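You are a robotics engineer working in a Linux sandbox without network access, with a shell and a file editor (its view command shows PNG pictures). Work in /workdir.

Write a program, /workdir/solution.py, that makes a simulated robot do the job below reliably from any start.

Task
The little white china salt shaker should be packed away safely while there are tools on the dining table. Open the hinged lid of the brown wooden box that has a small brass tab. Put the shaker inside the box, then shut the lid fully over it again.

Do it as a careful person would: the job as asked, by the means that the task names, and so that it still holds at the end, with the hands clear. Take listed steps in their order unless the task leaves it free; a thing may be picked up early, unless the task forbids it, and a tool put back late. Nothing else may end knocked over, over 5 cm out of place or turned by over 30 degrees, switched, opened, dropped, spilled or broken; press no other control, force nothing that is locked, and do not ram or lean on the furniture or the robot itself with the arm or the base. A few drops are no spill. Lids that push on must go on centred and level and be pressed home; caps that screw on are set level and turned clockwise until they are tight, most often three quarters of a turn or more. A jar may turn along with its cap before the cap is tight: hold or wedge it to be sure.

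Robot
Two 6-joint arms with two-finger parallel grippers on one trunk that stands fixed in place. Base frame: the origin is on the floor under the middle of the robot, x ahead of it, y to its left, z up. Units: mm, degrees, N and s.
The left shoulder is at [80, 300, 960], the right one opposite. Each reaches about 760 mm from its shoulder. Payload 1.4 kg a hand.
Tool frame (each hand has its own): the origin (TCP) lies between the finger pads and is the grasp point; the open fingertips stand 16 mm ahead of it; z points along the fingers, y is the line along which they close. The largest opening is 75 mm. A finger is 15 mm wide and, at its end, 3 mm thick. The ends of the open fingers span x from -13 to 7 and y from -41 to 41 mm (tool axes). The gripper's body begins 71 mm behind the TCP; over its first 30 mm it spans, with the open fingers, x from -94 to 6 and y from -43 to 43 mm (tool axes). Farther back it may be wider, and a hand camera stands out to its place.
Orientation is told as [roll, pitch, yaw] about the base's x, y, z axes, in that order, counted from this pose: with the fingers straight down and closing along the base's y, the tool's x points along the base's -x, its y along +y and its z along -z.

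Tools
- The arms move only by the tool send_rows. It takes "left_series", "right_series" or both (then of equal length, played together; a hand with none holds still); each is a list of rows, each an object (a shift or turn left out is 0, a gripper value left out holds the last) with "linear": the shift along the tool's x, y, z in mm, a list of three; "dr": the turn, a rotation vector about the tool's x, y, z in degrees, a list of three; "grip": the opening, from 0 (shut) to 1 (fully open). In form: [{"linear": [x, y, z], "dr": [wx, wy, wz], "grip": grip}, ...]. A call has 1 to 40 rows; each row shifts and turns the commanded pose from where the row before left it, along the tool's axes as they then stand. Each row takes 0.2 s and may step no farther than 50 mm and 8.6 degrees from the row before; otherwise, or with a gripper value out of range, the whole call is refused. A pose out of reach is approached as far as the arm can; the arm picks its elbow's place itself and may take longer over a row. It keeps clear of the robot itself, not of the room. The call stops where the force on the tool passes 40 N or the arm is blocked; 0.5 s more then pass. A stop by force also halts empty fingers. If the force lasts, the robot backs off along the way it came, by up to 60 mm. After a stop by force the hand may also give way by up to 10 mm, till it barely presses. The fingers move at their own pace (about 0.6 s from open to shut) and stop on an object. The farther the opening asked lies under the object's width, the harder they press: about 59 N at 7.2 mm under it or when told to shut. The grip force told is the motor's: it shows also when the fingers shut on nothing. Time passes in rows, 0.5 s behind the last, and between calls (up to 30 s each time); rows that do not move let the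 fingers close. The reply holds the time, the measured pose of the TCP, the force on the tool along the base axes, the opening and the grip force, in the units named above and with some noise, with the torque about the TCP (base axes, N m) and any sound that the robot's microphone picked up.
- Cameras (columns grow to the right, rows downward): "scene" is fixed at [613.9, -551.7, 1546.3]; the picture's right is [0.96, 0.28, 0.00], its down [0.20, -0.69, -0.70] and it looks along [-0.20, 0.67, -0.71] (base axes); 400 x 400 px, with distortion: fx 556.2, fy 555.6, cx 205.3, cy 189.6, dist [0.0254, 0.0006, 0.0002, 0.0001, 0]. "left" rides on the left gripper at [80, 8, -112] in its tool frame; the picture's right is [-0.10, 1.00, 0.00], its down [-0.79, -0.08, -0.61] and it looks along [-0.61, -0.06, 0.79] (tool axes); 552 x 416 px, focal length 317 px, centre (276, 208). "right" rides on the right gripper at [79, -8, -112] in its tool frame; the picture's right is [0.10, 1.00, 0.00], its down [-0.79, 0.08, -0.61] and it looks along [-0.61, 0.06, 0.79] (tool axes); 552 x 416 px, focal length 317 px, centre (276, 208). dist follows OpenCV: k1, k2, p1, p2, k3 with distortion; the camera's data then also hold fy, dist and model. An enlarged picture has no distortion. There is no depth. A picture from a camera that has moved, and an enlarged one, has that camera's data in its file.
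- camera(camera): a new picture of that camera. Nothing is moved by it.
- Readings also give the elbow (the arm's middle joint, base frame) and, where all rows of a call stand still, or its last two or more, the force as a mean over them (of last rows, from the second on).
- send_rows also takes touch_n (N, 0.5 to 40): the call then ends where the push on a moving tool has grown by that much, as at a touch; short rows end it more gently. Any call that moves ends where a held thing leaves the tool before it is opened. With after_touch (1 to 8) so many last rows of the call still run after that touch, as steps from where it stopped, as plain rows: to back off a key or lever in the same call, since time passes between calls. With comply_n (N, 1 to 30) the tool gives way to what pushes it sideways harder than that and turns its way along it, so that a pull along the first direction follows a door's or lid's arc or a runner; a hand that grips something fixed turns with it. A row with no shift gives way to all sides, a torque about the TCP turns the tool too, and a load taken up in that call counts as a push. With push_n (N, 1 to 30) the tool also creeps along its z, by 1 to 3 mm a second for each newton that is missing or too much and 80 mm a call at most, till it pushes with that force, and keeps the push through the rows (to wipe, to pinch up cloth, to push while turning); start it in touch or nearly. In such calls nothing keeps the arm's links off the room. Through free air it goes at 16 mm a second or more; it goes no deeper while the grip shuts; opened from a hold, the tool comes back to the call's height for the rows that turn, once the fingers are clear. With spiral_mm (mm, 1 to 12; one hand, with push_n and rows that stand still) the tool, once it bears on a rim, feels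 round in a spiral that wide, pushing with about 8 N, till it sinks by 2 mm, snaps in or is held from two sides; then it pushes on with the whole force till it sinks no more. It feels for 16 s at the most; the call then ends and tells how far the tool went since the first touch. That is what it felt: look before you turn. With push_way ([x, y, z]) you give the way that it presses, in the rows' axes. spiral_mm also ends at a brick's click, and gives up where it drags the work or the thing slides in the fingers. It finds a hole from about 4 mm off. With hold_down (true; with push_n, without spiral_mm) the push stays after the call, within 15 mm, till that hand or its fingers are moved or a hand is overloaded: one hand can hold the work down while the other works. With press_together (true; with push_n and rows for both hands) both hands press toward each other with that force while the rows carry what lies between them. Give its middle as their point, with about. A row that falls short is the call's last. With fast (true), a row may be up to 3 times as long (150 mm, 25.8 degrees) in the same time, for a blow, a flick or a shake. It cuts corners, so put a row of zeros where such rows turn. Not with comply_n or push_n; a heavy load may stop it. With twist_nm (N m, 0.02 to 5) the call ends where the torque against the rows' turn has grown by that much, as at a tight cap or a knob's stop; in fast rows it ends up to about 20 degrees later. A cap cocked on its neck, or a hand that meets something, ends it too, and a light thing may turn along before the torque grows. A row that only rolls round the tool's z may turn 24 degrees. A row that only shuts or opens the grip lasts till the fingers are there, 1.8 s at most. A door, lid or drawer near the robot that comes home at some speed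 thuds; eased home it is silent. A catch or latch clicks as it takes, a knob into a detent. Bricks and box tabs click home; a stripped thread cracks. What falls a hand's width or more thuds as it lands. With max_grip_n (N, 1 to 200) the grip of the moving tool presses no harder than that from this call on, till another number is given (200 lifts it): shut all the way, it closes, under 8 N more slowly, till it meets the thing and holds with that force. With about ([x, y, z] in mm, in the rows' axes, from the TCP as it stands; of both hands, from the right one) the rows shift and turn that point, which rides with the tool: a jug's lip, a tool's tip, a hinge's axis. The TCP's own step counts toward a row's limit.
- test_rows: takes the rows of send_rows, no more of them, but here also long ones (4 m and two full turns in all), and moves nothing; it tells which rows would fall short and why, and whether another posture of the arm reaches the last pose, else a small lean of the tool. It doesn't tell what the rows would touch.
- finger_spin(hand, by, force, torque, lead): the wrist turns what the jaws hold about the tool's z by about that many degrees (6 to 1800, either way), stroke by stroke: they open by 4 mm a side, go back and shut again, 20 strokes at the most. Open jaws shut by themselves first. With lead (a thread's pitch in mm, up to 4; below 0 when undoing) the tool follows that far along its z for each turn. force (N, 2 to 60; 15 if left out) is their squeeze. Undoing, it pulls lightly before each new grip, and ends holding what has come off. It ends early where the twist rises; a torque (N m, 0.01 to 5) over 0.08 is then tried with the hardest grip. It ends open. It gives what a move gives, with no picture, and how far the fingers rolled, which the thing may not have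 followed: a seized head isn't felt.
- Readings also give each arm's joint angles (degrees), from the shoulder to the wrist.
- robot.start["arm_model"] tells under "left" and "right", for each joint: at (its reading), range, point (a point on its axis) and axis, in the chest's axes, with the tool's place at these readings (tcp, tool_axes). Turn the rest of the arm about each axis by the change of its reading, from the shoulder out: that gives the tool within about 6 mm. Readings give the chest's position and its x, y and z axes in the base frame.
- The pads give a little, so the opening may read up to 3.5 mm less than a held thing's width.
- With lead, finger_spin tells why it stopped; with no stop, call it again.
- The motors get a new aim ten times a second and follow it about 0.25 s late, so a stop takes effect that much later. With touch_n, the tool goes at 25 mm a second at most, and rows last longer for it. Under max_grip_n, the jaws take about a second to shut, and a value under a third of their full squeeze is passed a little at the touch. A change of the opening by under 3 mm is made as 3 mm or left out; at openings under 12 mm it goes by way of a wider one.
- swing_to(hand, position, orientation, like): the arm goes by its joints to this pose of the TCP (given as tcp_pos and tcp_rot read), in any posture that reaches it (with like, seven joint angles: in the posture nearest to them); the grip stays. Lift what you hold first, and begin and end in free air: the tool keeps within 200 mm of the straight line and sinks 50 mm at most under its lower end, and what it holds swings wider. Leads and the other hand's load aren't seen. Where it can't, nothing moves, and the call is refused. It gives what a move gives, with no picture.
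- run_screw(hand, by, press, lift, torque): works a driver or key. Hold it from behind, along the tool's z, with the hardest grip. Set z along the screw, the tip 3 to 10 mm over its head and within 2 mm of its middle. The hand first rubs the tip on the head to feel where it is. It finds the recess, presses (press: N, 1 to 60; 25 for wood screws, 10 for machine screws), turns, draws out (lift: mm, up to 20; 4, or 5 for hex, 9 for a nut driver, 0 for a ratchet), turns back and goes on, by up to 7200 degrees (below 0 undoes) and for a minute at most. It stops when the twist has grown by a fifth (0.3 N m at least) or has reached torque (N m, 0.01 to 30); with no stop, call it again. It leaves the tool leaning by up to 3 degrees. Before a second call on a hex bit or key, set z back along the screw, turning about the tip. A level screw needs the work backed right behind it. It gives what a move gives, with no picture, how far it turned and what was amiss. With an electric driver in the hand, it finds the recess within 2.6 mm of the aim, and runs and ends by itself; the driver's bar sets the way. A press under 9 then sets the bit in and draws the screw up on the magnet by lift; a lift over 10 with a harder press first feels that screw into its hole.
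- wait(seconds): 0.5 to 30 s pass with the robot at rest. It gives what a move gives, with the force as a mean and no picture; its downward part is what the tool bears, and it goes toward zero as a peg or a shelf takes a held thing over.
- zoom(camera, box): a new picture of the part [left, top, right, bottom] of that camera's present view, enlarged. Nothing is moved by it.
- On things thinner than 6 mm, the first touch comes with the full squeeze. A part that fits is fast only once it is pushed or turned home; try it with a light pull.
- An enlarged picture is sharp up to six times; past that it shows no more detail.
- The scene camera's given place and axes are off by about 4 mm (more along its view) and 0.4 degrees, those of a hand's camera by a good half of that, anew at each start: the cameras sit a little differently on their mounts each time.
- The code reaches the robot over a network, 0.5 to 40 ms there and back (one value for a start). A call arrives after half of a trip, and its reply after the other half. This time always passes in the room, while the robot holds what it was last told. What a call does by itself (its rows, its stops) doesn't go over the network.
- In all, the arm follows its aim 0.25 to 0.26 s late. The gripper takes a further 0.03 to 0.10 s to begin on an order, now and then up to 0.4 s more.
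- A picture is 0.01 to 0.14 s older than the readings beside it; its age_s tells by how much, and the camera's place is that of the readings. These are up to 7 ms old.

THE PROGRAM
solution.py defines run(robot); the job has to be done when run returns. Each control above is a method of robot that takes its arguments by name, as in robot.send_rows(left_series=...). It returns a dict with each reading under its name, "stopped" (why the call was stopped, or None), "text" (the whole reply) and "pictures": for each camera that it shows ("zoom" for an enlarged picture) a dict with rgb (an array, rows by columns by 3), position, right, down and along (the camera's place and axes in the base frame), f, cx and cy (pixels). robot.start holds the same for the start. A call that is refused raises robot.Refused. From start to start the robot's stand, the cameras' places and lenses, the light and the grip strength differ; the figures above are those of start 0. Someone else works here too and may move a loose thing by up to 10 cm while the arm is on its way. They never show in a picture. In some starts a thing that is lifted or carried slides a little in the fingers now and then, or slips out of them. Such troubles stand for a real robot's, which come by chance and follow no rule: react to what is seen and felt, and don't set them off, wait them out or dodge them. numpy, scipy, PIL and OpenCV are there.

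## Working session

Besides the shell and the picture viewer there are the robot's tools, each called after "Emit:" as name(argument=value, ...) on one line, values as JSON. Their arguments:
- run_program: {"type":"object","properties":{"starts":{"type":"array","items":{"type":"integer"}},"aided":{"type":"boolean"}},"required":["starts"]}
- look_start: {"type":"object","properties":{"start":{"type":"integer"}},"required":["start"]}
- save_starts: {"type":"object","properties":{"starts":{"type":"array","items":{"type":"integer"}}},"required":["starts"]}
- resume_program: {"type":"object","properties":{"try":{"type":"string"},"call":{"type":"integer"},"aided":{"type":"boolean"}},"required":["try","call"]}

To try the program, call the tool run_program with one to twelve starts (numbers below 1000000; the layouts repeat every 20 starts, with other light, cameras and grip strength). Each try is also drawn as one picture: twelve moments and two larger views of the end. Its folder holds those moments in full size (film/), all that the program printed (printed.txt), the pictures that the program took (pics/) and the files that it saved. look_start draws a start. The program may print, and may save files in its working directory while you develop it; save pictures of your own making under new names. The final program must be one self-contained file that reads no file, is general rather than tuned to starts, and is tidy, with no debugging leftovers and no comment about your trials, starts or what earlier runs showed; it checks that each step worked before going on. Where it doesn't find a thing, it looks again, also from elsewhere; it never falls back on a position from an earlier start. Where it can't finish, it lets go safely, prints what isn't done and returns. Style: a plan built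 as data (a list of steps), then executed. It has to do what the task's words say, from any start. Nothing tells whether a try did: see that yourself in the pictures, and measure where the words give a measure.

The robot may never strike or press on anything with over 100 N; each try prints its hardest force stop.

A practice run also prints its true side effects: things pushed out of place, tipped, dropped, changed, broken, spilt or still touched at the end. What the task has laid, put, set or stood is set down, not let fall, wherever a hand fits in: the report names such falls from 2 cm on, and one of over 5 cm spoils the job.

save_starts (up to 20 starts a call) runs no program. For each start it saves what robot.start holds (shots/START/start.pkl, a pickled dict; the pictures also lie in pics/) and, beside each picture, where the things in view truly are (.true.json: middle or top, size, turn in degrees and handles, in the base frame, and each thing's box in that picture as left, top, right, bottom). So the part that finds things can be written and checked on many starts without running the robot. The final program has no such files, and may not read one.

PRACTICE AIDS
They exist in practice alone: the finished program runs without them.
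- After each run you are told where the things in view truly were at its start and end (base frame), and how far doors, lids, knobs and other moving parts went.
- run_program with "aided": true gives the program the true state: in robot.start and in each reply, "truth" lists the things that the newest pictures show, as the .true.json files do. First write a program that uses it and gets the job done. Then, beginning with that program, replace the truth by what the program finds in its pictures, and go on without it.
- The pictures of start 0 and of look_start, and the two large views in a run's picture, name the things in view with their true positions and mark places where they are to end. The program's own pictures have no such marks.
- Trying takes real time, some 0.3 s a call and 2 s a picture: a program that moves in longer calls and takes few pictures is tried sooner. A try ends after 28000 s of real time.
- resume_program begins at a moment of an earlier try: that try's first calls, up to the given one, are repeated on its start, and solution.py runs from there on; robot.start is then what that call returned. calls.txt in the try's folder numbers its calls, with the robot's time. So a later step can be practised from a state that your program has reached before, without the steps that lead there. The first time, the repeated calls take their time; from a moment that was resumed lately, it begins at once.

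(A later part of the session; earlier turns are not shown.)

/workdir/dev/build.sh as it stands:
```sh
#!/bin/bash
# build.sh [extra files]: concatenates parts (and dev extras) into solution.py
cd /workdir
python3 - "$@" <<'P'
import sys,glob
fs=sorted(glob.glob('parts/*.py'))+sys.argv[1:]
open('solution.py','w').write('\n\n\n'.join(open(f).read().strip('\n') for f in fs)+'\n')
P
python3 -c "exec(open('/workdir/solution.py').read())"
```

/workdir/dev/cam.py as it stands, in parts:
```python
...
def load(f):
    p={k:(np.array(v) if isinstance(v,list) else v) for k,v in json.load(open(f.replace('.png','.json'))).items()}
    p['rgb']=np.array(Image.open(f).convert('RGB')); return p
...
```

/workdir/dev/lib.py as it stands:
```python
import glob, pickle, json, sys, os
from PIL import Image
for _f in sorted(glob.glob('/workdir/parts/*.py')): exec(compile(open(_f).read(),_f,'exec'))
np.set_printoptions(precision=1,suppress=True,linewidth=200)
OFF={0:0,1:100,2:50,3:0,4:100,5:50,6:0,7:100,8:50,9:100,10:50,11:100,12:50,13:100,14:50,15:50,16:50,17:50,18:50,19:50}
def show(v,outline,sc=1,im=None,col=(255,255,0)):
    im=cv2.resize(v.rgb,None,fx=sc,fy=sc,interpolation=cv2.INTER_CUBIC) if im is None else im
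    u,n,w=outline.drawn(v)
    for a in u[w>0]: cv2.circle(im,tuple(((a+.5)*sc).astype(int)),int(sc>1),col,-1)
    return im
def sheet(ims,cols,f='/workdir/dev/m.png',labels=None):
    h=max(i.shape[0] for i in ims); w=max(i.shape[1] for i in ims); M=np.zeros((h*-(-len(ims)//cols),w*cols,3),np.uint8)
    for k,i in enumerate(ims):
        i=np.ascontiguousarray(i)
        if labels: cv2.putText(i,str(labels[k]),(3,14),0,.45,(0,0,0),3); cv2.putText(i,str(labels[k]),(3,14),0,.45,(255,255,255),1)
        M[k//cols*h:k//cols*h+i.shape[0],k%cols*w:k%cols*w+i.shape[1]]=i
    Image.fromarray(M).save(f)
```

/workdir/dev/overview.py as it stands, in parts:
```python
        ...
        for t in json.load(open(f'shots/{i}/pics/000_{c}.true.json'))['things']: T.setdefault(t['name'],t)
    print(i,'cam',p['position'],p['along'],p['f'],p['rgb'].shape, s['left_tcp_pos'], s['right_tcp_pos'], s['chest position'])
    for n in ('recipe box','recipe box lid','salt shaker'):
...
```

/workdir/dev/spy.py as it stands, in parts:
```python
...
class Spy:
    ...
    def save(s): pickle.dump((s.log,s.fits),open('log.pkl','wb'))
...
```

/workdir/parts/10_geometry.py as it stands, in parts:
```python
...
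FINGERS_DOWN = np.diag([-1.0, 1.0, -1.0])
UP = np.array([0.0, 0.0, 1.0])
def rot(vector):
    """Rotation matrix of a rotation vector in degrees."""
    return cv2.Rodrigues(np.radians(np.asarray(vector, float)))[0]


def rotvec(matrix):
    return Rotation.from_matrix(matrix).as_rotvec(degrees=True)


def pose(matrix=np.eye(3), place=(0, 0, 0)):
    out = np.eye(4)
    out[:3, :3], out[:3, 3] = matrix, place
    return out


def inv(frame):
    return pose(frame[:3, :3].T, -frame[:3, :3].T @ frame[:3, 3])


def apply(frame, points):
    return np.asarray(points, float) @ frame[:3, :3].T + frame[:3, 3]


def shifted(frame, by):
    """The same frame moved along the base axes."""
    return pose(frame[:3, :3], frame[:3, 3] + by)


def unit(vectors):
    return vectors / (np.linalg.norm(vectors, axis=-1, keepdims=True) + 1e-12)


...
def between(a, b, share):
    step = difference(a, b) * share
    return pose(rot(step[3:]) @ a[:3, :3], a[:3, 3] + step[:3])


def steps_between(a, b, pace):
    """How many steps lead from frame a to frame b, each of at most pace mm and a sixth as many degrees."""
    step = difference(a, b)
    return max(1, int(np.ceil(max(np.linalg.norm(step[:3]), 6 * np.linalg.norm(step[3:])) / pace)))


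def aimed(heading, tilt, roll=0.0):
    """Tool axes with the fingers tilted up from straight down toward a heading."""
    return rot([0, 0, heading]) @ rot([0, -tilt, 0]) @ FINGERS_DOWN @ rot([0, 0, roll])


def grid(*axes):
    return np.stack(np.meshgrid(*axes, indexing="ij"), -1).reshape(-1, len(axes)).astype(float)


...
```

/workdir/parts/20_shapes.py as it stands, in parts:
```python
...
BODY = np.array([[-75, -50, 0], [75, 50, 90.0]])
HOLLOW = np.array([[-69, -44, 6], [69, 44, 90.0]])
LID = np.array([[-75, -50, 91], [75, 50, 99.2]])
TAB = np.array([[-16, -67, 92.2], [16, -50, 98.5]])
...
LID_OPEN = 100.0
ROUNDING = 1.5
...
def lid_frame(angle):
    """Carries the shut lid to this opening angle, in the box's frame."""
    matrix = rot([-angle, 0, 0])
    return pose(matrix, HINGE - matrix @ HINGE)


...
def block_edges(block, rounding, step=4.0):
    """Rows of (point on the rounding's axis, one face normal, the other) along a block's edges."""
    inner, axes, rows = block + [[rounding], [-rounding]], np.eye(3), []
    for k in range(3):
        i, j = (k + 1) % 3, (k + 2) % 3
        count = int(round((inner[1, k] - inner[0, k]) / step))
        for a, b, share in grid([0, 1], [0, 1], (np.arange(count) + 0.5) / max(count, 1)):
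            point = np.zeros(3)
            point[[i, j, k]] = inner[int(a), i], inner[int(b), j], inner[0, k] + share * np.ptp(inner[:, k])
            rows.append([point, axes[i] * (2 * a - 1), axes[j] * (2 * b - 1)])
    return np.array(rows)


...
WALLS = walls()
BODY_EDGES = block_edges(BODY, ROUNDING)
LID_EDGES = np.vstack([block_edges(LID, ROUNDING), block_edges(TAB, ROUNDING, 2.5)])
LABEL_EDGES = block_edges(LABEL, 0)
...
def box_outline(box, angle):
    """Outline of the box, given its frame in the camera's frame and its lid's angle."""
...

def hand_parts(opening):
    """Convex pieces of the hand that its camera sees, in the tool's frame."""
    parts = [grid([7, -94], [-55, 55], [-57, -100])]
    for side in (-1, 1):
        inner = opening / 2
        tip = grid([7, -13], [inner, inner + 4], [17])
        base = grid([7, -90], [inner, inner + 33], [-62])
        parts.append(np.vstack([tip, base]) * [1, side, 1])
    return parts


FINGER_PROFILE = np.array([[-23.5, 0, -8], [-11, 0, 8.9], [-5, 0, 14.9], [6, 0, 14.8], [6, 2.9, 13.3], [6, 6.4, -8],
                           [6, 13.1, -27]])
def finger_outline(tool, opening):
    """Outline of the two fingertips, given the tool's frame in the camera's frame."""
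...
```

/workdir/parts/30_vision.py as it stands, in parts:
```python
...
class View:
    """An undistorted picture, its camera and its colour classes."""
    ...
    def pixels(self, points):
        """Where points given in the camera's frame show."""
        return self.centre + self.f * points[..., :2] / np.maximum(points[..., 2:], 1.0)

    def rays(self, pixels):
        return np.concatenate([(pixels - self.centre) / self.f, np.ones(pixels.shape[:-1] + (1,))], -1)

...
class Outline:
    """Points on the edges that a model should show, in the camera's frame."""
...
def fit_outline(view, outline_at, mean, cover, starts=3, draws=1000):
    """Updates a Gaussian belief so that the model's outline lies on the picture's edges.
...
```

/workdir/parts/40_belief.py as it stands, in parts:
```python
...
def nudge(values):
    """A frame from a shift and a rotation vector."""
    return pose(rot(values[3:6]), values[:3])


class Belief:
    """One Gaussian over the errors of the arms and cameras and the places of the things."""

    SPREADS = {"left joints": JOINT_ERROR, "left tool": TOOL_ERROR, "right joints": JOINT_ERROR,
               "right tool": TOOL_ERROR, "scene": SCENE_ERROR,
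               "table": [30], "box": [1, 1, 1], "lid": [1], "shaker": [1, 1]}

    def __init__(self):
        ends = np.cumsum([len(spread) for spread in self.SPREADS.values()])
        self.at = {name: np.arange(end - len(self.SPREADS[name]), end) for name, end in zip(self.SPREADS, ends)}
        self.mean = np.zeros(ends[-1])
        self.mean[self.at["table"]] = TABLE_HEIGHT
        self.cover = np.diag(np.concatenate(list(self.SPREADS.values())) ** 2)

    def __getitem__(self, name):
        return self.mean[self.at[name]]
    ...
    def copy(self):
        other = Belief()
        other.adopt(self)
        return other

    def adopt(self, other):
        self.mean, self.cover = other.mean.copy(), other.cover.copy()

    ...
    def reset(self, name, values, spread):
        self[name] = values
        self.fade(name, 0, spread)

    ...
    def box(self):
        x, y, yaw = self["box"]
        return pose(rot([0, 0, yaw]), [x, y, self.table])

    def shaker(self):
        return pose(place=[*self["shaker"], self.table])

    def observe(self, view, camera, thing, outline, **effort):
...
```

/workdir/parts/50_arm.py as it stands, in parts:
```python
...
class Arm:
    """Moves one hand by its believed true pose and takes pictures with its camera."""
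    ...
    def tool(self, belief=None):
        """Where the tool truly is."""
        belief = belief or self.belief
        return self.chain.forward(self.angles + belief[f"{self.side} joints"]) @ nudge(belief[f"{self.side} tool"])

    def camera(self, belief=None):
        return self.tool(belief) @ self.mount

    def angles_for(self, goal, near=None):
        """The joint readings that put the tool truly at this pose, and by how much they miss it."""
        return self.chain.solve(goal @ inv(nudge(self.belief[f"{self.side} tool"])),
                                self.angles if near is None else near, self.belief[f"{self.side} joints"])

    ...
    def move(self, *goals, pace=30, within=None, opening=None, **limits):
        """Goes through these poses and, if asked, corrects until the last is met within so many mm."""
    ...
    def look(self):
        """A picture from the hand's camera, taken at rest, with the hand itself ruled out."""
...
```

View /workdir/dev/m.png

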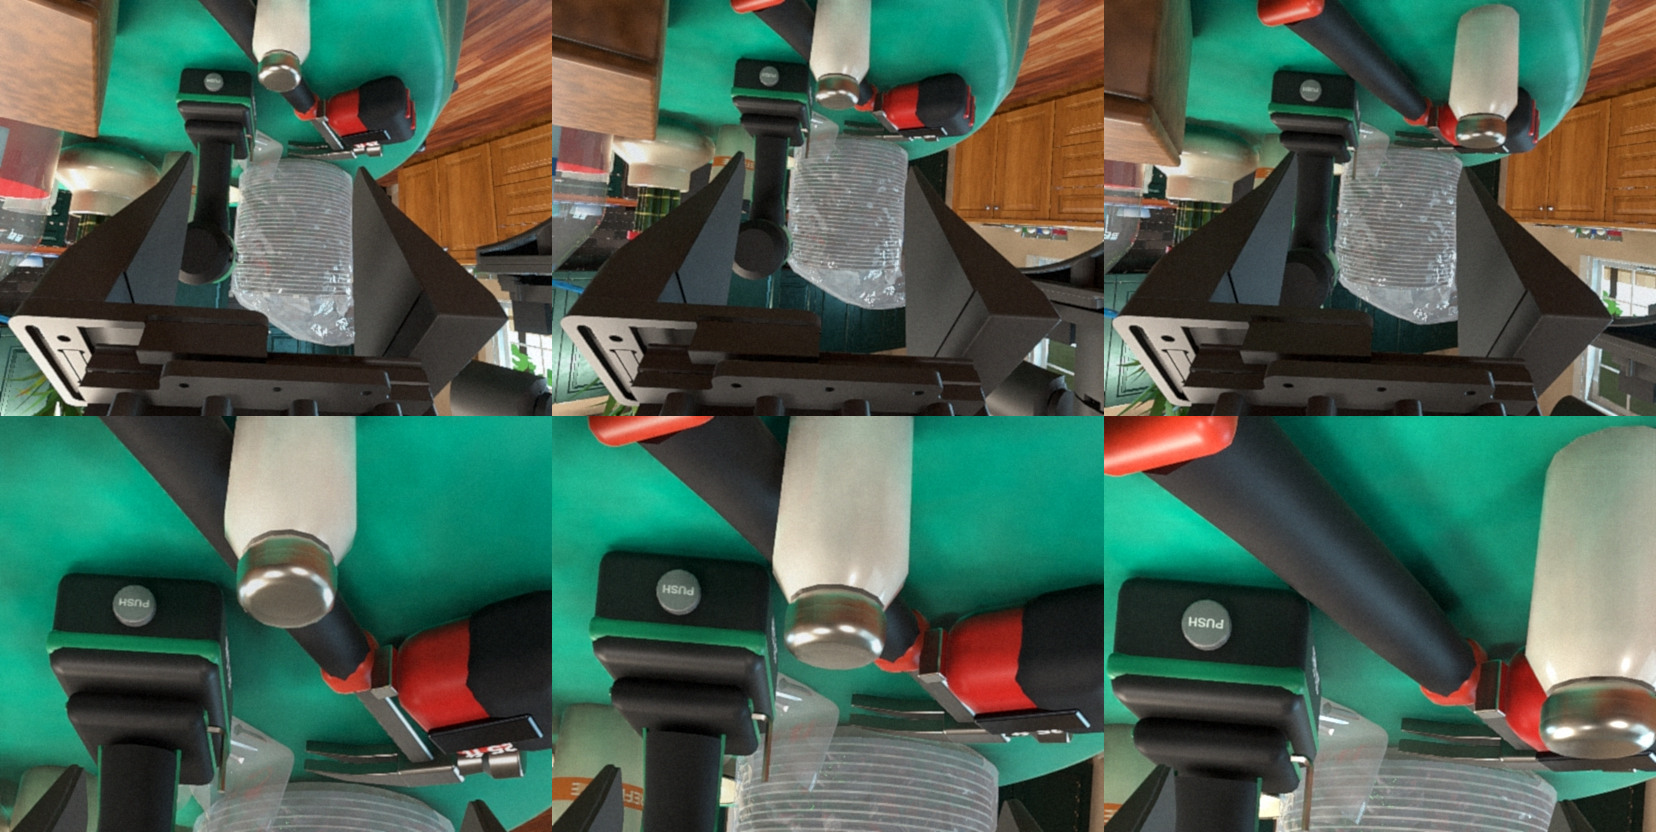

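```bash
cd /workdir && python3 - <<'EOF'
s=open('parts/20_shapes.py').read()
s=s.replace('''def hand_parts(opening):''','''# The shaker's frame: origin under its foot, z up its axis. Its profile is a list of (radius, height).
SHAKER = np.array([[0, 0], [18.5, 0], [20, 2], [20, 52], [14, 61], [15.5, 61.5], [15.5, 71], [14, 74], [11, 75], [0, 75]])
CAP_FROM = 61.2


def shaker_outline(shaker, _angle=None):
    """Outline of the shaker, given its frame in the camera's frame."""
    eye = inv(shaker)[:3, 3]
    distance, bearing = np.hypot(*eye[:2]), np.arctan2(eye[1], eye[0])
    slopes = unit(np.diff(SHAKER, axis=0))
    normals = slopes[:, ::-1] * [1, -1]
    limits = (SHAKER[:-1, 0] - normals[:, 1] * (eye[2] - SHAKER[:-1, 1]) / (normals[:, 0] + 1e-9)) / distance
    rows = []
    for k, (a, b) in enumerate(zip(SHAKER, SHAKER[1:])):
        count = int((b[1] - a[1]) / 2.2)
        for side, share in grid([-1, 1], (np.arange(count) + 0.5) / max(count, 1)):
            turn = side * np.arccos(np.clip(limits[k], -1, 1))
            rows.append([*(a + share * (b - a)), turn, 0, *slopes[k], *normals[k], abs(limits[k]) < 1])
        for turn in np.radians(np.arange(5, 360, 10)) if k else ():
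            rim = (np.cos(turn) > limits[k - 1]) != (np.cos(turn) > limits[k])
            rows.append([*a, turn, 1, 0, 0, *unit(normals[k - 1] + normals[k]), 0.7 * rim])
    radius, height, turn, around, *slope, out, up, weight = np.array(rows).T
    radial = np.c_[np.cos(bearing + turn), np.sin(bearing + turn), 0 * turn]
    points = radius[:, None] * radial + height[:, None] * UP
    along = around[:, None] * np.cross(UP, radial) + slope[0][:, None] * radial + slope[1][:, None] * UP
    probes = points + np.arange(2, 50, 4)[:, None, None] * unit(eye - points)
    inside = np.hypot(probes[..., 0], probes[..., 1]) < np.interp(probes[..., 2], *SHAKER.T[::-1]) - 1.2
    outward = out[:, None] * radial + up[:, None] * UP
    turned = shaker[:3, :3].T
    return Outline(apply(shaker, points), along @ turned, outward @ turned, weight * ~inside.any(0), height < 56)


def hand_parts(opening):''')
open('parts/20_shapes.py','w').write(s)
EOF
cat > dev/shk.py <<'EOF'
exec(open('/workdir/dev/lib.py').read())
import time
log,fits=pickle.load(open('runs/009_start0/log.pkl','rb'))
S0=SHAKER.copy(); free=[[(1,0)],[(2,1)],[(3,1)],[(4,0)],[(4,1),(5,1)],[(5,0),(6,0)],[(6,1)],[(7,0)],[(7,1)],[(8,0)]]
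def setd(d):
    global SHAKER
    SHAKER=S0.astype(float).copy()
    for g,x in zip(free,d):
        for i,k in g: SHAKER[i,k]+=x
d=np.zeros(len(free)); D=np.eye(len(d))*1.**2; ims=[]
import builtins
for (tag,i,rel,lid,op,mount),xy in zip(fits[2:],[(-49,155),(-49,155),(-67,211),(-67,211)]):
    v=View(log[i][2]['pictures']['right']); rel=rel@pose(place=[*xy,0])
    t=time.time(); x,C,sh=fit_outline(v,lambda s:shaker_outline(rel@nudge(s)),np.zeros(6),np.diag([5,5,4,1,1,1.])**2); print(tag,x,round(sh,2),round(time.time()-t,2),np.sqrt(np.diag(C)))
    rel=rel@nudge(x); u=v.pixels(apply(rel,[0,0,37])); im=show(v,shaker_outline(rel),5); c=int(u[0]*5)
    ims.append(im[:800,max(0,c-210):c+210])
sheet(ims,4)
EOF
python3 dev/shk.py
```

```text
s110 [-3.9  2.6 -0.1 -0.  -0.1  0. ] 0.86 0.61 [2.1 1.2 1.6 0.7 0.9 1. ]
s100 [-2.6  3.  -0.2  0.2 -0.1  0. ] 0.87 0.57 [2.3 1.3 1.2 0.7 0.9 1. ]
s60 [-2.9  1.5  1.2 -0.1 -0.1 -0. ] 0.78 0.55 [1.  1.1 0.7 0.7 0.7 1. ]
s35 [-3.2  2.   1.7 -0.   0.1 -0. ] 0.69 0.55 [0.9 1.  0.6 0.8 0.7 1. ]
```

View /workdir/dev/m.png

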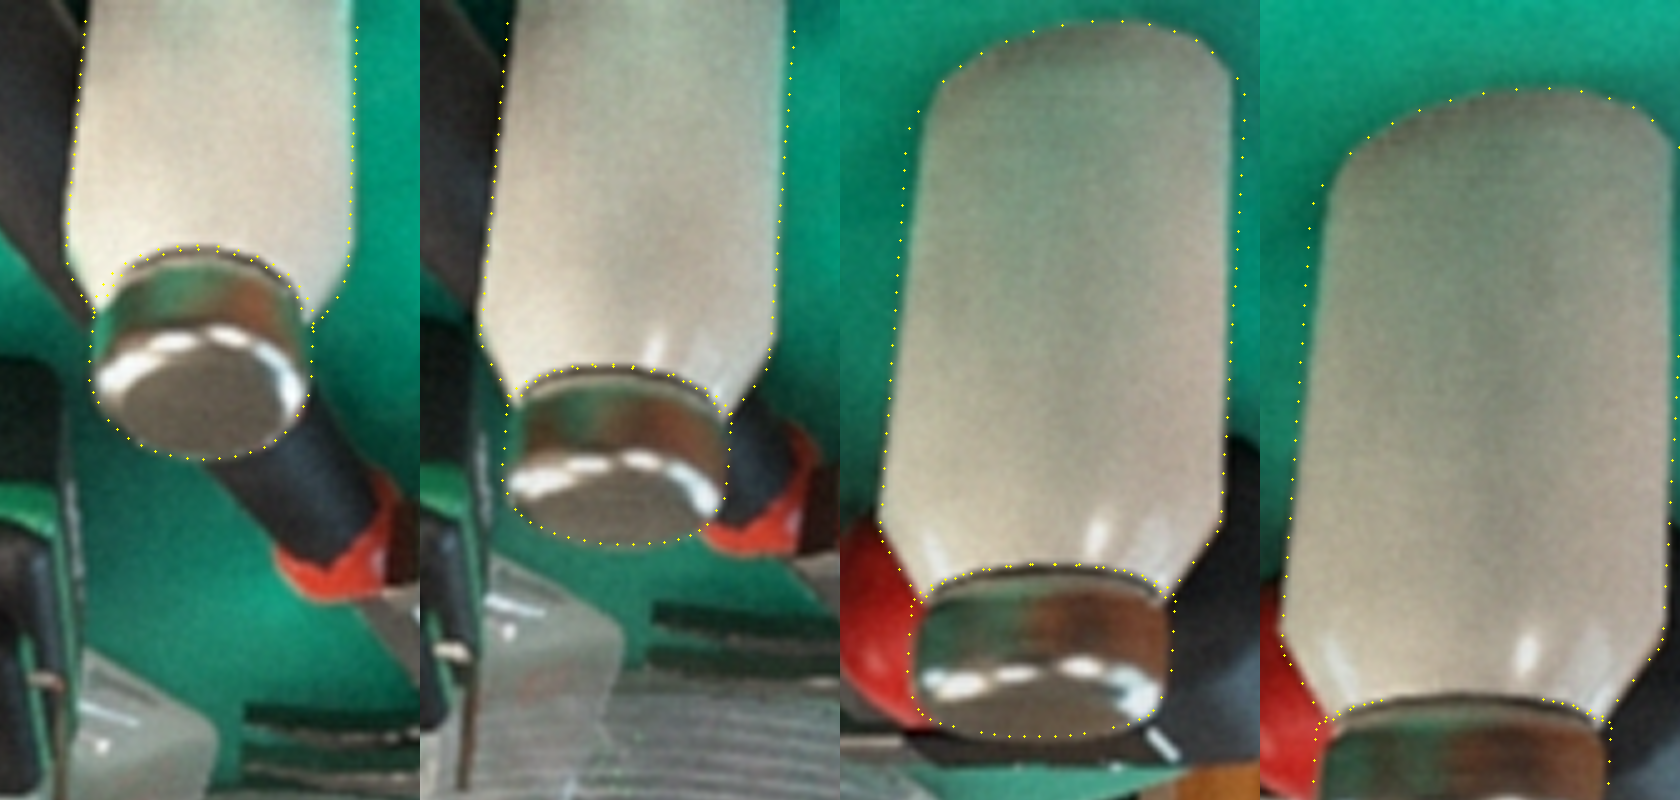

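```bash
cd /workdir && cat > dev/shk.py <<'EOF'
exec(open('/workdir/dev/lib.py').read())
log,fits=pickle.load(open('runs/009_start0/log.pkl','rb'))
S0=np.array([[0, 0], [17.5, 0], [18.7, 2], [20, 52], [14, 61], [15, 61.5], [15, 71], [13.5, 74], [11, 75], [0, 75.]]); free=[[(1,0)],[(2,0)],[(3,1)],[(4,0)],[(4,1),(5,1)],[(5,0),(6,0)],[(7,0)],[(7,1)],[(8,0)]]
_so=shaker_outline
def setd(d):
    global SHAKER
    SHAKER=S0.copy()
    for g,x in zip(free,d):
        for i,k in g: SHAKER[i,k]+=x
src=open('parts/20_shapes.py').read(); src=src[src.index('def shaker_outline'):src.index('def hand_parts')].replace('count = int((b[1] - a[1]) / 2.2)','count = int((S0[k+1,1]-S0[k,1])/2.2)'); exec(src)
d=np.zeros(len(free))
for rep in range(2):
  D=np.eye(len(d))*1.**2
  for (tag,i,rel,lid,op,mount),xy in zip(fits[2:],[(-49,155),(-49,155),(-67,211),(-67,211)]):
   for j in (i,i+1):
    v=View(list(log[j][2]['pictures'].values())[0]); r=inv(v.camera)@View(log[i][2]['pictures']['right']).camera@rel@pose(place=[xy[0]-3,xy[1]+2,0])
    def f(s): setd(s[6:]); return shaker_outline(r@nudge(s))
    C=np.zeros((6+len(d),)*2); C[:6,:6]=np.diag([3,3,3,1,1,.1])**2; C[6:,6:]=D
    x,C,sh=fit_outline(v,f,np.r_[np.zeros(6),d],C,starts=1,draws=200); d=x[6:]; D=C[6:,6:]; print(tag,x[:5],round(sh,2))
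  setd(d); print(SHAKER.round(1).tolist())
EOF
python3 dev/shk.py | tail -9
python3 - <<'EOF'
exec(open('/workdir/dev/lib.py').read())
log,fits=pickle.load(open('runs/008_start5/log.pkl','rb'))
F={f[0]:f for f in fits}; ims=[]
for tag,(x0,y0,w,h) in (('at',(180,80,200,140)),('a100',(180,80,200,140)),('v3',(110,0,280,196)),('a25',(30,0,300,210))):
    _,i,rel,lid,op,mount=F[tag]; v=View(log[i][2]['pictures']['right']); sc=4
    im=show(v,box_outline(rel,lid),sc)[y0*sc:(y0+h)*sc,x0*sc:(x0+w)*sc]; ims.append(cv2.resize(im,(800,560),interpolation=cv2.INTER_AREA))
sheet(ims,2)
EOF
```

```text
s110 [-2.2 -0.1  0.3  0.1 -0.2] 0.69
s110 [-1.9  0.1 -0.2  0.  -0.2] 0.76
s100 [-1.3  0.1  0.5  0.1 -0.1] 0.91
s100 [-0.9  0.4 -0.1  0.3 -0.2] 0.81
s60 [-0.3 -0.8  1.1  0.  -0.2] 0.96
s60 [0.2 0.3 0.5 0.4 0.2] 0.78
s35 [-0.2 -0.1  1.4 -0.  -0.3] 0.79
s35 [0.7 1.3 0.3 0.5 0.4] 0.73
[[0.0, 0.0], [18.1, 0.0], [18.9, 2.0], [20.0, 51.3], [14.0, 61.7], [14.7, 62.2], [14.7, 71.0], [13.9, 75.0], [11.2, 75.0], [0.0, 75.0]]
```

View /workdir/dev/m.png

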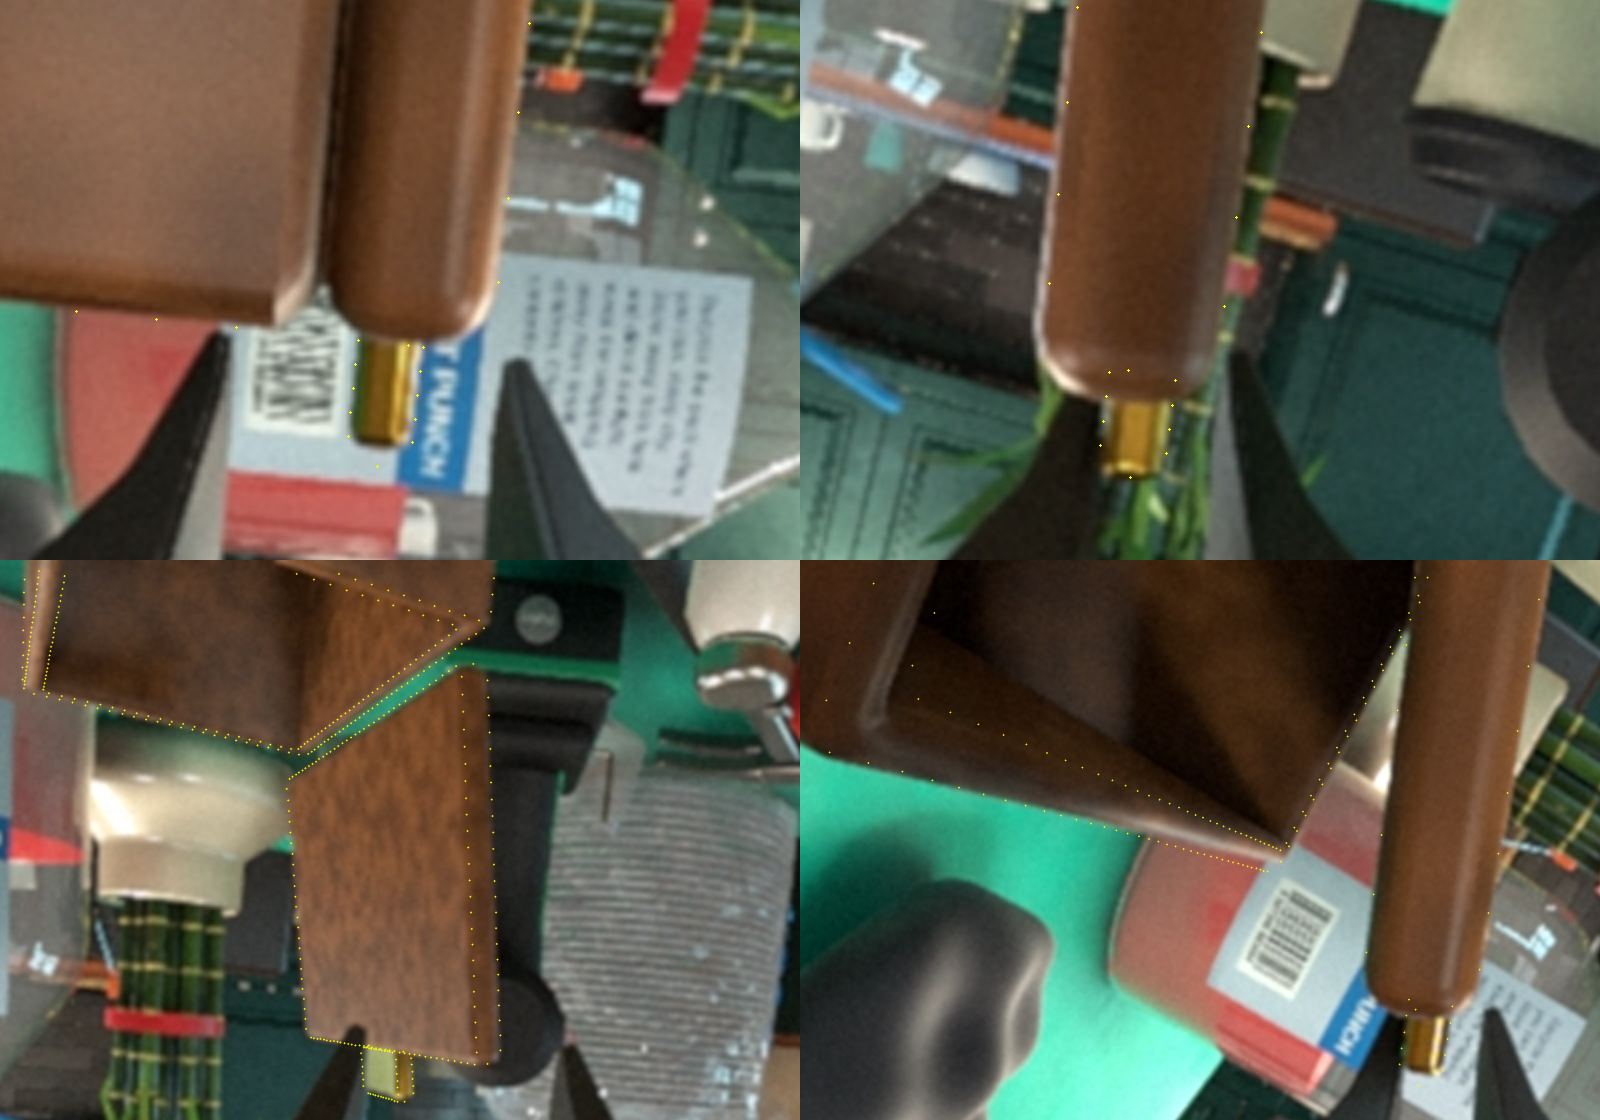

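```bash
cd /workdir && python3 - <<'EOF'
s=open('parts/20_shapes.py').read()
a=s.index('SHAKER = np.array'); b=s.index('def shaker_outline')
s=s[:a]+'''SHAKER = np.array([[0, 0], [18, 0], [18.9, 2], [20, 51.3], [14, 61.7], [14.7, 62.2], [14.7, 72], [13.3, 74.6], [11, 75],
                   [0, 75]])
SHAKER_HULL = np.array([[r * np.cos(a), r * np.sin(a), z] for a in np.arange(12) * np.pi / 6
                        for r, z in ((19, 0), (19.3, 17), (19.7, 34), (20, 51), (15, 63), (15, 75))])


'''+s[b:]
s=s.replace("HOLLOW = np.array([[-69, -44, 6], [69, 44, 90.0]])","HOLLOW = np.array([[-71, -46, 4], [71, 46, 90.0]])")
s=s.replace("count = int(round((inner[1, k] - inner[0, k]) / step))","count = int(np.ceil((inner[1, k] - inner[0, k]) / step))")
s=s.replace("LID_EDGES = np.vstack([block_edges(LID, ROUNDING), block_edges(TAB, ROUNDING, 2.5)])","LID_EDGES = np.vstack([block_edges(LID, ROUNDING, 2.5), block_edges(TAB, ROUNDING, 2)])")
s=s.replace('''FINGER_PROFILE = ''','''def hand_cloud(opening):
    """Points on the fingers, the gripper's body and its camera, in the tool's frame."""
    depth = np.arange(-16, 72, 4.0)
    thick = np.interp(depth, [-16, 8, 27, 60], [3, 6.5, 13, 29])
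    back = np.interp(depth, [-16, 8, 60], [-8, -24, -90])
    parts = [np.c_[7 + share * (back - 7), side * (opening / 2 + outer * thick), -depth]
             for share, side, outer in grid([0, 0.3, 1], [-1, 1], [0, 1])]
    parts.append(grid([6, -94], np.linspace(-55, 55, 9), [-71, -81, -91, -101]))
    parts.append(grid([-4, -84], [-35, 0, 35], np.arange(-115, -280, -15)))
    rim = np.array([[6, -112], [62, -118], [96, -99], [110, -117], [76, -143], [6, -135]])
    rim = np.vstack([np.linspace(a, b, 6, endpoint=False) for a, b in zip(rim, rim[1:])])
    parts += [np.insert(rim, 1, y, 1) for y in (-22, 0, 22)]
    return np.vstack(parts)


FINGER_PROFILE = ''')
open('parts/20_shapes.py','w').write(s)
s=open('parts/40_belief.py').read()
s=s.replace('''"shaker": [1, 1]}''','''"shaker": [1] * 6}''')
s=s.replace('''        return pose(place=[*self["shaker"], self.table])
''','''        values = self["shaker"]
        return pose(rot(values[3:]) @ self.posture, values[:3] + self.table * UP)

    def put_shaker(self, frame, spread):
        self.posture = frame[:3, :3]
        self.reset("shaker", [*(frame[:3, 3] - self.table * UP), 0, 0, 0], spread)
''')
s=s.replace('''        self.cover = np.diag(np.concatenate(list(self.SPREADS.values())) ** 2)
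''','''        self.cover = np.diag(np.concatenate(list(self.SPREADS.values())) ** 2)
        self.posture = np.eye(3)
''')
s=s.replace("self.mean, self.cover = other.mean.copy(), other.cover.copy()","self.mean, self.cover, self.posture = other.mean.copy(), other.cover.copy(), other.posture")
open('parts/40_belief.py','w').write(s)
EOF
cat > parts/60_planning.py <<'EOF'
# ---------------------------------------------------------------- planning

REACH_MARGIN = np.array([3, 3, 8, 2, 3, 3])
CLUTTER_HEIGHT = 40.0
TAB_GAP = 4.5
CAP_GRIP = np.array([-3.0, 0, 72.0])
SHAKER_APPROACH = 60.0
SHAKER_RELEASE = 38.0


def block_distance(points, blocks):
    """Least signed distance from any of the points to any of the blocks."""
    blocks = np.array(blocks)
    beyond = np.maximum(blocks[:, :1] - points, points - blocks[:, 1:])
    return (np.linalg.norm(np.maximum(beyond, 0), axis=2) + np.minimum(beyond.max(2), 0)).min()


def box_distance(points, angle):
    """Least distance to the box and its lid, for points in the box's frame."""
    return min(block_distance(points, WALLS), block_distance(apply(inv(lid_frame(angle)), points), [LID, TAB]))


def spare_reach(arm, goal, near=None):
    """Degrees by which the joints stay inside their safe range at this pose; below 0 it is out of reach."""
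    angles, miss = arm.angles_for(goal, near)
    spare = np.minimum(angles - arm.chain.limits[:, 0], arm.chain.limits[:, 1] - angles) - REACH_MARGIN
    return spare.min() - miss


def find_route(arm, goal, cloud, room, others=()):
    """The shortest way through at most two via poses that keeps the cloud clear of the box, the table and others."""
    belief, start = arm.belief, arm.tool()
    to_box = inv(belief.box())

    def clearance(frame):
        points = apply(to_box @ frame, cloud)
        gaps = [box_distance(points, belief.lid), points[:, 2].min() - CLUTTER_HEIGHT]
        return np.array(gaps + [block_distance(apply(inv(other) @ frame, cloud), [block]) for other, block in others])

    ends = [(frame, clearance(frame) - 2) for frame in (start, goal)]

    def is_free(frame):
        needs = [gaps + 0.15 * np.linalg.norm(frame[:3, 3] - end[:3, 3]) for end, gaps in ends]
        return (clearance(frame) >= np.minimum(room, np.minimum(*needs))).all()

    vias = [shifted(between(start, goal, share), [-back, 0, up])
            for share, back, up in grid(np.linspace(0, 1, 6), [0, 25, 50, 75, 110, 160], [0, 45, 100, 160])]
    nodes = [start] + [via for via in vias if is_free(via)] + [goal]
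    last, places = len(nodes) - 1, np.array([node[:3, 3] for node in nodes])
    apart = np.linalg.norm(places[:, None] - places, axis=2) + 10

    @functools.cache
    def leg_works(i, j):
        count = steps_between(nodes[i], nodes[j], 12)
        frames = [between(nodes[i], nodes[j], share) for share in np.arange(1, count + 1) / count]
        if not all(is_free(frame) for frame in frames[count // 2::-3] + frames):
            return False
        return all(arm.angles_for(frame)[1] < 3 for frame in frames[::-4])

    routes = [(0, last)] + [(0, *via, last) for n in (1, 2) for via in itertools.combinations(range(1, last), n)]
    for route in sorted(routes, key=lambda route: apart[route[:-1], route[1:]].sum()):
        legs = list(zip(route, route[1:]))
        if all(leg_works(*leg) for leg in legs[-1:] + legs):
            return [nodes[i] for i in route[1:]]
    return None


def tab_pose(belief, angle, headings, out=0.0, back=0.0):
    """The tool with the tab between its fingertips, or so far out from the lid and back along the fingers."""
    heading = np.interp(angle, [0, LID_OPEN], headings)
    corner = apply(pose(aimed(heading, 90, 90)), [7, 0, 15])
    place = [-3, LID[0, 1] - TAB_GAP - corner[1] - out, TAB[:, 2].mean()]
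    return belief.box() @ lid_frame(angle) @ pose(aimed(heading, 88, 90), place) @ pose(place=[0, 0, -back])


def tab_clear_pose(belief, angle, headings, share=1.0):
    """The tool just off the tab: beside it while the lid is low, behind it while the lid is high."""
    out, back = (np.interp(angle, [20, 70], ends) for ends in ([26, 6], [0, 50]))
    return tab_pose(belief, angle, headings, share * out, share * back)


def choose_tab_headings(arm):
    """How the fingers slant to the lid's front when it is shut and when it is open."""
    def merit(angle, heading):
        poses = tab_pose(arm.belief, angle, [heading] * 2), tab_clear_pose(arm.belief, angle, [heading] * 2)
        return min(6, *(spare_reach(arm, goal) for goal in poses)) - 0.2 * abs(heading - 20)

    return [max(range(5, 41, 3), key=lambda heading: merit(angle, heading)) for angle in (0, LID_OPEN)]


def cap_pose(shaker, heading, tilt):
    """The tool with a standing shaker's cap between its fingers."""
    return pose(aimed(heading, tilt), shaker[:3, 3] + rot([0, 0, heading]) @ CAP_GRIP)


def choose_set_down(arm, held):
    """Where to stand the shaker in the box: its frame in the box's frame, and the room left round hand and shaker."""
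    cloud = np.vstack([apply(inv(held), hand_cloud(SHAKER_RELEASE)), SHAKER_HULL[SHAKER_HULL[:, 2] > 30]])
    pointing = inv(held)[:3, 2]
    level = rot([0, 0, -np.degrees(np.arctan2(pointing[1], pointing[0]))])
    options = []
    for heading, x, y in grid(np.arange(-10, 41, 5), np.arange(-30, 46, 10), np.arange(-8, 17, 4)):
        spot = pose(rot([0, 0, heading]) @ level, [x, y, HOLLOW[0, 2]])
        options.append((box_distance(apply(spot, cloud), arm.belief.lid), spot))
    for room, spot in sorted(options, key=lambda option: -option[0]):
        goal = arm.belief.box() @ spot @ inv(held)
        if room > 2 and spare_reach(arm, goal) > 0 and spare_reach(arm, shifted(goal, 100 * UP)) > -6:
            return spot, room
    return None, 0.0


def choose_grasp(arm, room_in_box):
    """Heading and tilt for taking the cap, with room to spare at the shaker and later in the box."""
    belief, cloud, best = arm.belief, hand_cloud(SHAKER_APPROACH), (0, None)
    for tilt, room_later in room_in_box.items():
        for heading in range(-60, 61, 5):
            goal = cap_pose(belief.shaker(), heading, tilt)
            room = min(box_distance(apply(inv(belief.box()) @ goal @ pose(place=[0, 0, -back]), cloud), belief.lid)
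                       for back in (0, 30, 60))
            if room > 4 and room_later > 2:
                spare = min(spare_reach(arm, goal), 4 + spare_reach(arm, shifted(goal, 30 * UP)))
                merit = (spare > 0) * (100 + min(room, 20) + 2 * room_later + 0.5 * min(spare, 15) - 0.4 * tilt)
                best = max(best, (merit, (heading, tilt)), key=lambda option: option[0])
    return best[1]
EOF
sed -i '1,3c import functools\nimport itertools\n\nimport cv2\nimport numpy as np\nfrom scipy.spatial.transform import Rotation' parts/10_geometry.py
cat > dev/plan_test.py <<'EOF'
exec(open('/workdir/dev/lib.py').read())
import time
class R: start=pickle.load(open('shots/0/start.pkl','rb'))
for bx in (580,630,680):
    B=Belief(); a=Arm(R,'right',B); B['box']=[bx,-60,0]; B['table']=760; B['lid']=99
    h=choose_tab_headings(a); print(bx,'tab',h,[round(spare_reach(a,tab_pose(B,x,h)),1) for x in (0,25,50,75,100)],[round(spare_reach(a,tab_clear_pose(B,x,h)),1) for x in (0,100)])
    t=time.time(); rooms={}
    for tilt in range(35,76,5):
        spot,room=choose_set_down(a,inv(cap_pose(np.eye(4),0,tilt))); rooms[tilt]=room
        if spot is not None: print('  ',tilt,round(room,1),spot[:2,3],round(rotvec(spot[:3,:3])[2]),end=';')
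    print('\n  t',round(time.time()-t,1))
    for dx,dy in ((0,0),(-18,56),(0,90),(-30,-55),(60,-30)):
        B.put_shaker(pose(place=[bx-49+dx,95+dy,760]),[1]*6); t=time.time(); g=choose_grasp(a,rooms); print('   grasp',dx,dy,g,round(time.time()-t,1))
EOF
python3 --version; python3 dev/plan_test.py
```

```text
Python 3.13.15
580 tab [38, 20] [np.float64(5.8), np.float64(38.7), np.float64(56.7), np.float64(59.8), np.float64(40.4)] [np.float64(5.7), np.float64(36.6)]
   35 5.4 [-30.  -8.] 5;   40 5.1 [-30.  -8.] 0;   45 5.1 [-30.  -8.] 0;   50 4.7 [-10.   8.] 40;   55 4.5 [-10.  12.] 40;   60 3.5 [ 0. 16.] 35;
  t 1.9
   grasp 0 0 (15, 40) 0.9
   grasp -18 56 (25, 45) 1.2
   grasp 0 90 (45, 50) 1.4
   grasp -30 -55 (-30, 55) 0.5
   grasp 60 -30 (-10, 60) 0.5
630 tab [20, 20] [np.float64(9.0), np.float64(32.5), np.float64(56.1), np.float64(54.7), np.float64(30.7)] [np.float64(8.3), np.float64(40.2)]
   35 5.4 [-30.  -8.] 5;   40 5.1 [-30.  -8.] 0;   45 5.1 [-30.  -8.] 0;   50 4.7 [-10.   8.] 40;   55 4.5 [-10.  12.] 40;   60 3.5 [ 0. 16.] 35;
  t 1.9
   grasp 0 0 (10, 50) 1.1
   grasp -18 56 (40, 50) 1.3
   grasp 0 90 (45, 60) 1.5
   grasp -30 -55 (-20, 55) 0.5
   grasp 60 -30 None 0.6
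680 tab [20, 17] [np.float64(19.0), np.float64(39.9), np.float64(56.7), np.float64(39.5), np.float64(11.3)] [np.float64(18.3), np.float64(30.4)]
   45 4.7 [-30.  -4.] 5;   50 4.7 [-30.  -4.] 5;   55 4.5 [-10.  12.] 40;   60 3.5 [ 0. 16.] 35;
  t 2.4
   grasp 0 0 (15, 60) 0.9
   grasp -18 56 (40, 60) 1.1
   grasp 0 90 None 1.2
   grasp -30 -55 (-15, 60) 0.6
   grasp 60 -30 None 0.6
```

```bash
cd /workdir && cat > dev/e7.py <<'EOF'
def run(robot):
    robot=Spy(robot)
    try: go(robot)
    finally: robot.save()
def go(robot):
    B=Belief(); a=Arm(robot,'right',B); l=Arm(robot,'left',B)
    a.move(shifted(a.tool(),[-20,40,100]),opening=38)
    P=np.array([400,-60,1000.])
    T=pose(aimed(-75,52,0),[370,70,1130]); print(l.angles_for(T))
    l.move(T)
    for k,(h,t) in enumerate(((15,0),(60,0),(100,0),(-70,0),(-30,0),(15,50))):
        g=pose(aimed(h,t),P+[0,0,30*(t>0)]); print(a.angles_for(g)); a.move(g); v=l.look()
        robot.fits.append((k,len(robot.log)-1,inv(l.camera())@a.tool()))
EOF
dev/build.sh dev/spy.py dev/e7.py
```

```text
(no output)
```

Emit:
run_program(starts=[13], aided=true)

```text
start 13: the program ran to its end; ended at 28 s after 15 calls; force stops 0; side effects: none; picture: runs/010_start13/film.png
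truly, at the start (base frame, mm): recipe box lid middle [680.0, -62.0, 855.0], turned to -0.0 degrees (shut 0.0, open 100.0); salt shaker middle [631.0, 95.0, 797.0], turned -90.0 degrees; recipe box middle [680.0, -60.0, 805.0], turned 0.0 degrees; tape measure middle [702.0, 250.0, 784.0], turned -28.0 degrees; rolled socks middle [758.0, -219.0, 784.0]; claw hammer middle [731.0, 168.0, 774.0], turned -124.0 degrees; impact driver middle [791.0, 106.0, 893.0], turned 28.0 degrees
truly, at the end (base frame, mm): recipe box lid middle [680.0, -62.0, 855.0], turned to -0.0 degrees (shut 0.0, open 100.0); salt shaker middle [631.0, 95.0, 797.0], turned -90.0 degrees; recipe box middle [680.0, -60.0, 805.0], turned 0.0 degrees; impact driver middle [791.0, 106.0, 893.0], turned 28.0 degrees; driver battery release button middle [741.0, 80.0, 780.0], slid to -0.0 (shut 0.0, open 3.0)
truly, parts that move: recipe box lid turns from 0 (shut) to 100 (open) degrees: -0 at the start, -0 to -0 on the way, -0 at the end; driver trigger slides from 0 (shut) to 7 (open) mm: -0 at the start, -0 to -0 on the way, -0 at the end; driver bit turns from 0 (shut) to 360 (open) degrees: 0 at the start, 0 to 0 on the way, 0 at the end; driver battery release button slides from 0 (shut) to 3 (open) mm: -0 at the start, -0 to -0 on the way, -0 at the end
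(array([ 24.6,   2.9,  77.3,  60.6,  52.6, -36.7]), np.float64(0.0022479180687560757))
(array([33.3, 56. , 22. , 87. , 90. , 18.3]), np.float64(101.56280608164106))
(array([ 37.6,  58.3,  22. ,  87. ,  90. , -22.5]), np.float64(97.85735988625788))
(array([ 40.5,  43.7,  38.1,  87. ,  90. , -59.6]), np.float64(64.4728783340688))
(array([29.3, 32.4, 58.1, 87. , 90. , 99.2]), np.float64(14.256641043965349))
(array([30. , 43.5, 38.5, 87. , 90. , 60. ]), np.float64(63.51620224589946))
(array([ 41.3,  -0.2, 104.6,  28.7, 109.8,  17.6]), np.float64(0.0006389362785909823))
```

```bash
cd /workdir && python3 - <<'EOF'
exec(open('/workdir/dev/lib.py').read())
log,fits=pickle.load(open(sorted(glob.glob('runs/*start13/log.pkl'))[-1],'rb'))
sheet([log[i][2]['pictures']['left']['rgb'][::-1,::-1] for k,i,rel in fits],3)
EOF
```

```text
(no output)
```

View /workdir/dev/m.png

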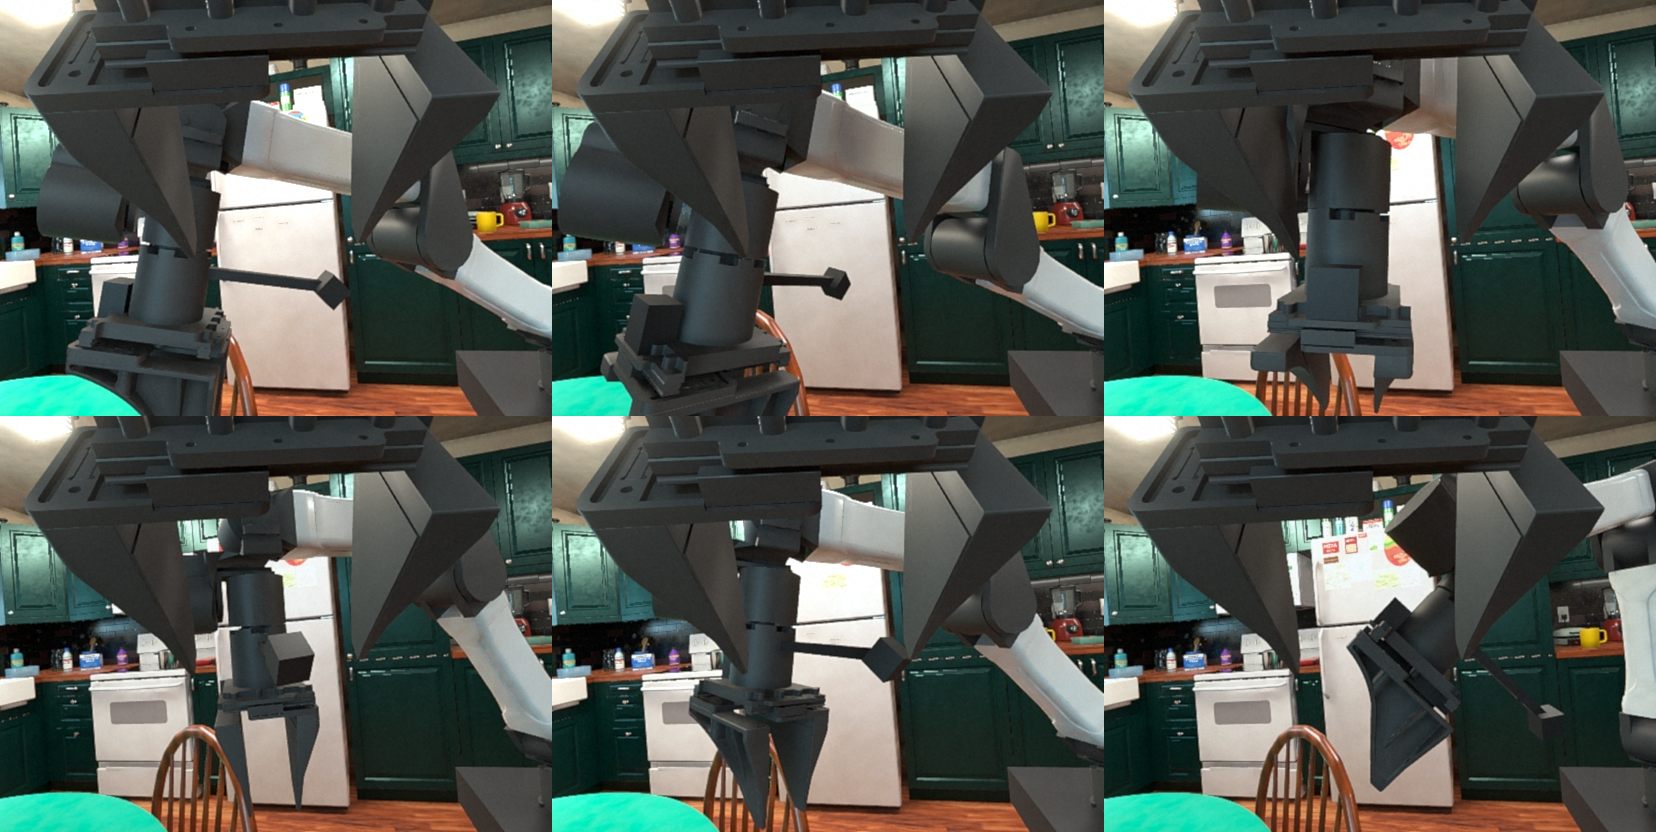

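```bash
cd /workdir && python3 - <<'EOF'
s=open('parts/20_shapes.py').read()
a=s.index('def hand_cloud'); b=s.index('FINGER_PROFILE = ')
s=s[:a]+'''def hand_cloud(opening):
    """Points on the fingers, the gripper's body and its camera, in the tool's frame."""
    depth = np.arange(-16, 76, 4.0)
    thick = np.interp(depth, [-16, 8, 27, 45], [3, 6.5, 13, 17])
    back = np.interp(depth, [-16, -9, 8, 50, 68], [-6, -12, -25, -62, -92])
    parts = [np.c_[7 + share * (back - 7), side * (opening / 2 + outer * thick), -depth]
             for share, side, outer in grid([0, 0.3, 1], [-1, 1], [0, 1])]
    parts.append(grid([6, -94], np.linspace(-43, 43, 9), [-72, -82, -92]))
    parts.append(grid([-14, -74], [-25, 0, 25], np.arange(-105, -280, -15)))
    parts.append(grid(np.arange(-10, 80, 5), [-12, 12], [-117, -129]))
    parts.append(grid([70, 87, 104], [-20, 0, 20], [-105, -122, -139]))
    return np.vstack(parts)


'''+s[b:]
open('parts/20_shapes.py','w').write(s)
exec(open('/workdir/dev/lib.py').read())
log,fits=pickle.load(open(sorted(glob.glob('runs/*start13/log.pkl'))[-1],'rb'))
ims=[]
def dots(v,P,sc):
    im=cv2.resize(np.clip(v.rgb*1.8,0,255).astype(np.uint8),None,fx=sc,fy=sc,interpolation=cv2.INTER_CUBIC)
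    for u in v.pixels(P[P[:,2]>20]): cv2.circle(im,tuple(((u+.5)*sc).astype(int)),1,(255,255,0),-1)
    return im
for k,tip in ((3,(298,391)),(5,(277,372))):
    _,i,rel=fits[k]; v=View(log[i][2]['pictures']['left']); tip=np.array([551-tip[0],415-tip[1]])
    c=apply(rel,[[1,19,16],[1,-19,16]]); c=c[np.argmin(c[:,2])] if k==5 else c[np.argmin(c[:,0])]
    rel=shifted(rel,v.rays(tip.astype(float))*c[2]-c)
    im=dots(v,apply(rel,hand_cloud(38)),3)[::-1,::-1]; ims.append(im[3*180:3*410,3*(170 if k==3 else 220):3*(340 if k==3 else 480)])
v=View(log[0][2]['pictures']['right']); s0=log[0][2]
T=pose(Rotation.from_euler('xyz',s0['right_tcp_rot'],degrees=True).as_matrix()@FINGERS_DOWN,s0['right_tcp_pos'])
x,_,_=fit_outline(v,lambda x:finger_outline(inv(shifted(inv(T)@v.camera,x)),75),np.zeros(3),np.eye(3)*9.)
im=dots(v,apply(inv(shifted(inv(T)@v.camera,x)),hand_cloud(75)),2)[280:]
top=np.hstack(ims); M=np.zeros((top.shape[0]+im.shape[0],top.shape[1],3),np.uint8); M[:top.shape[0]]=top; M[top.shape[0]:,:im.shape[1]]=im
Image.fromarray(M).save('dev/m.png')
EOF
```

```text
(no output)
```

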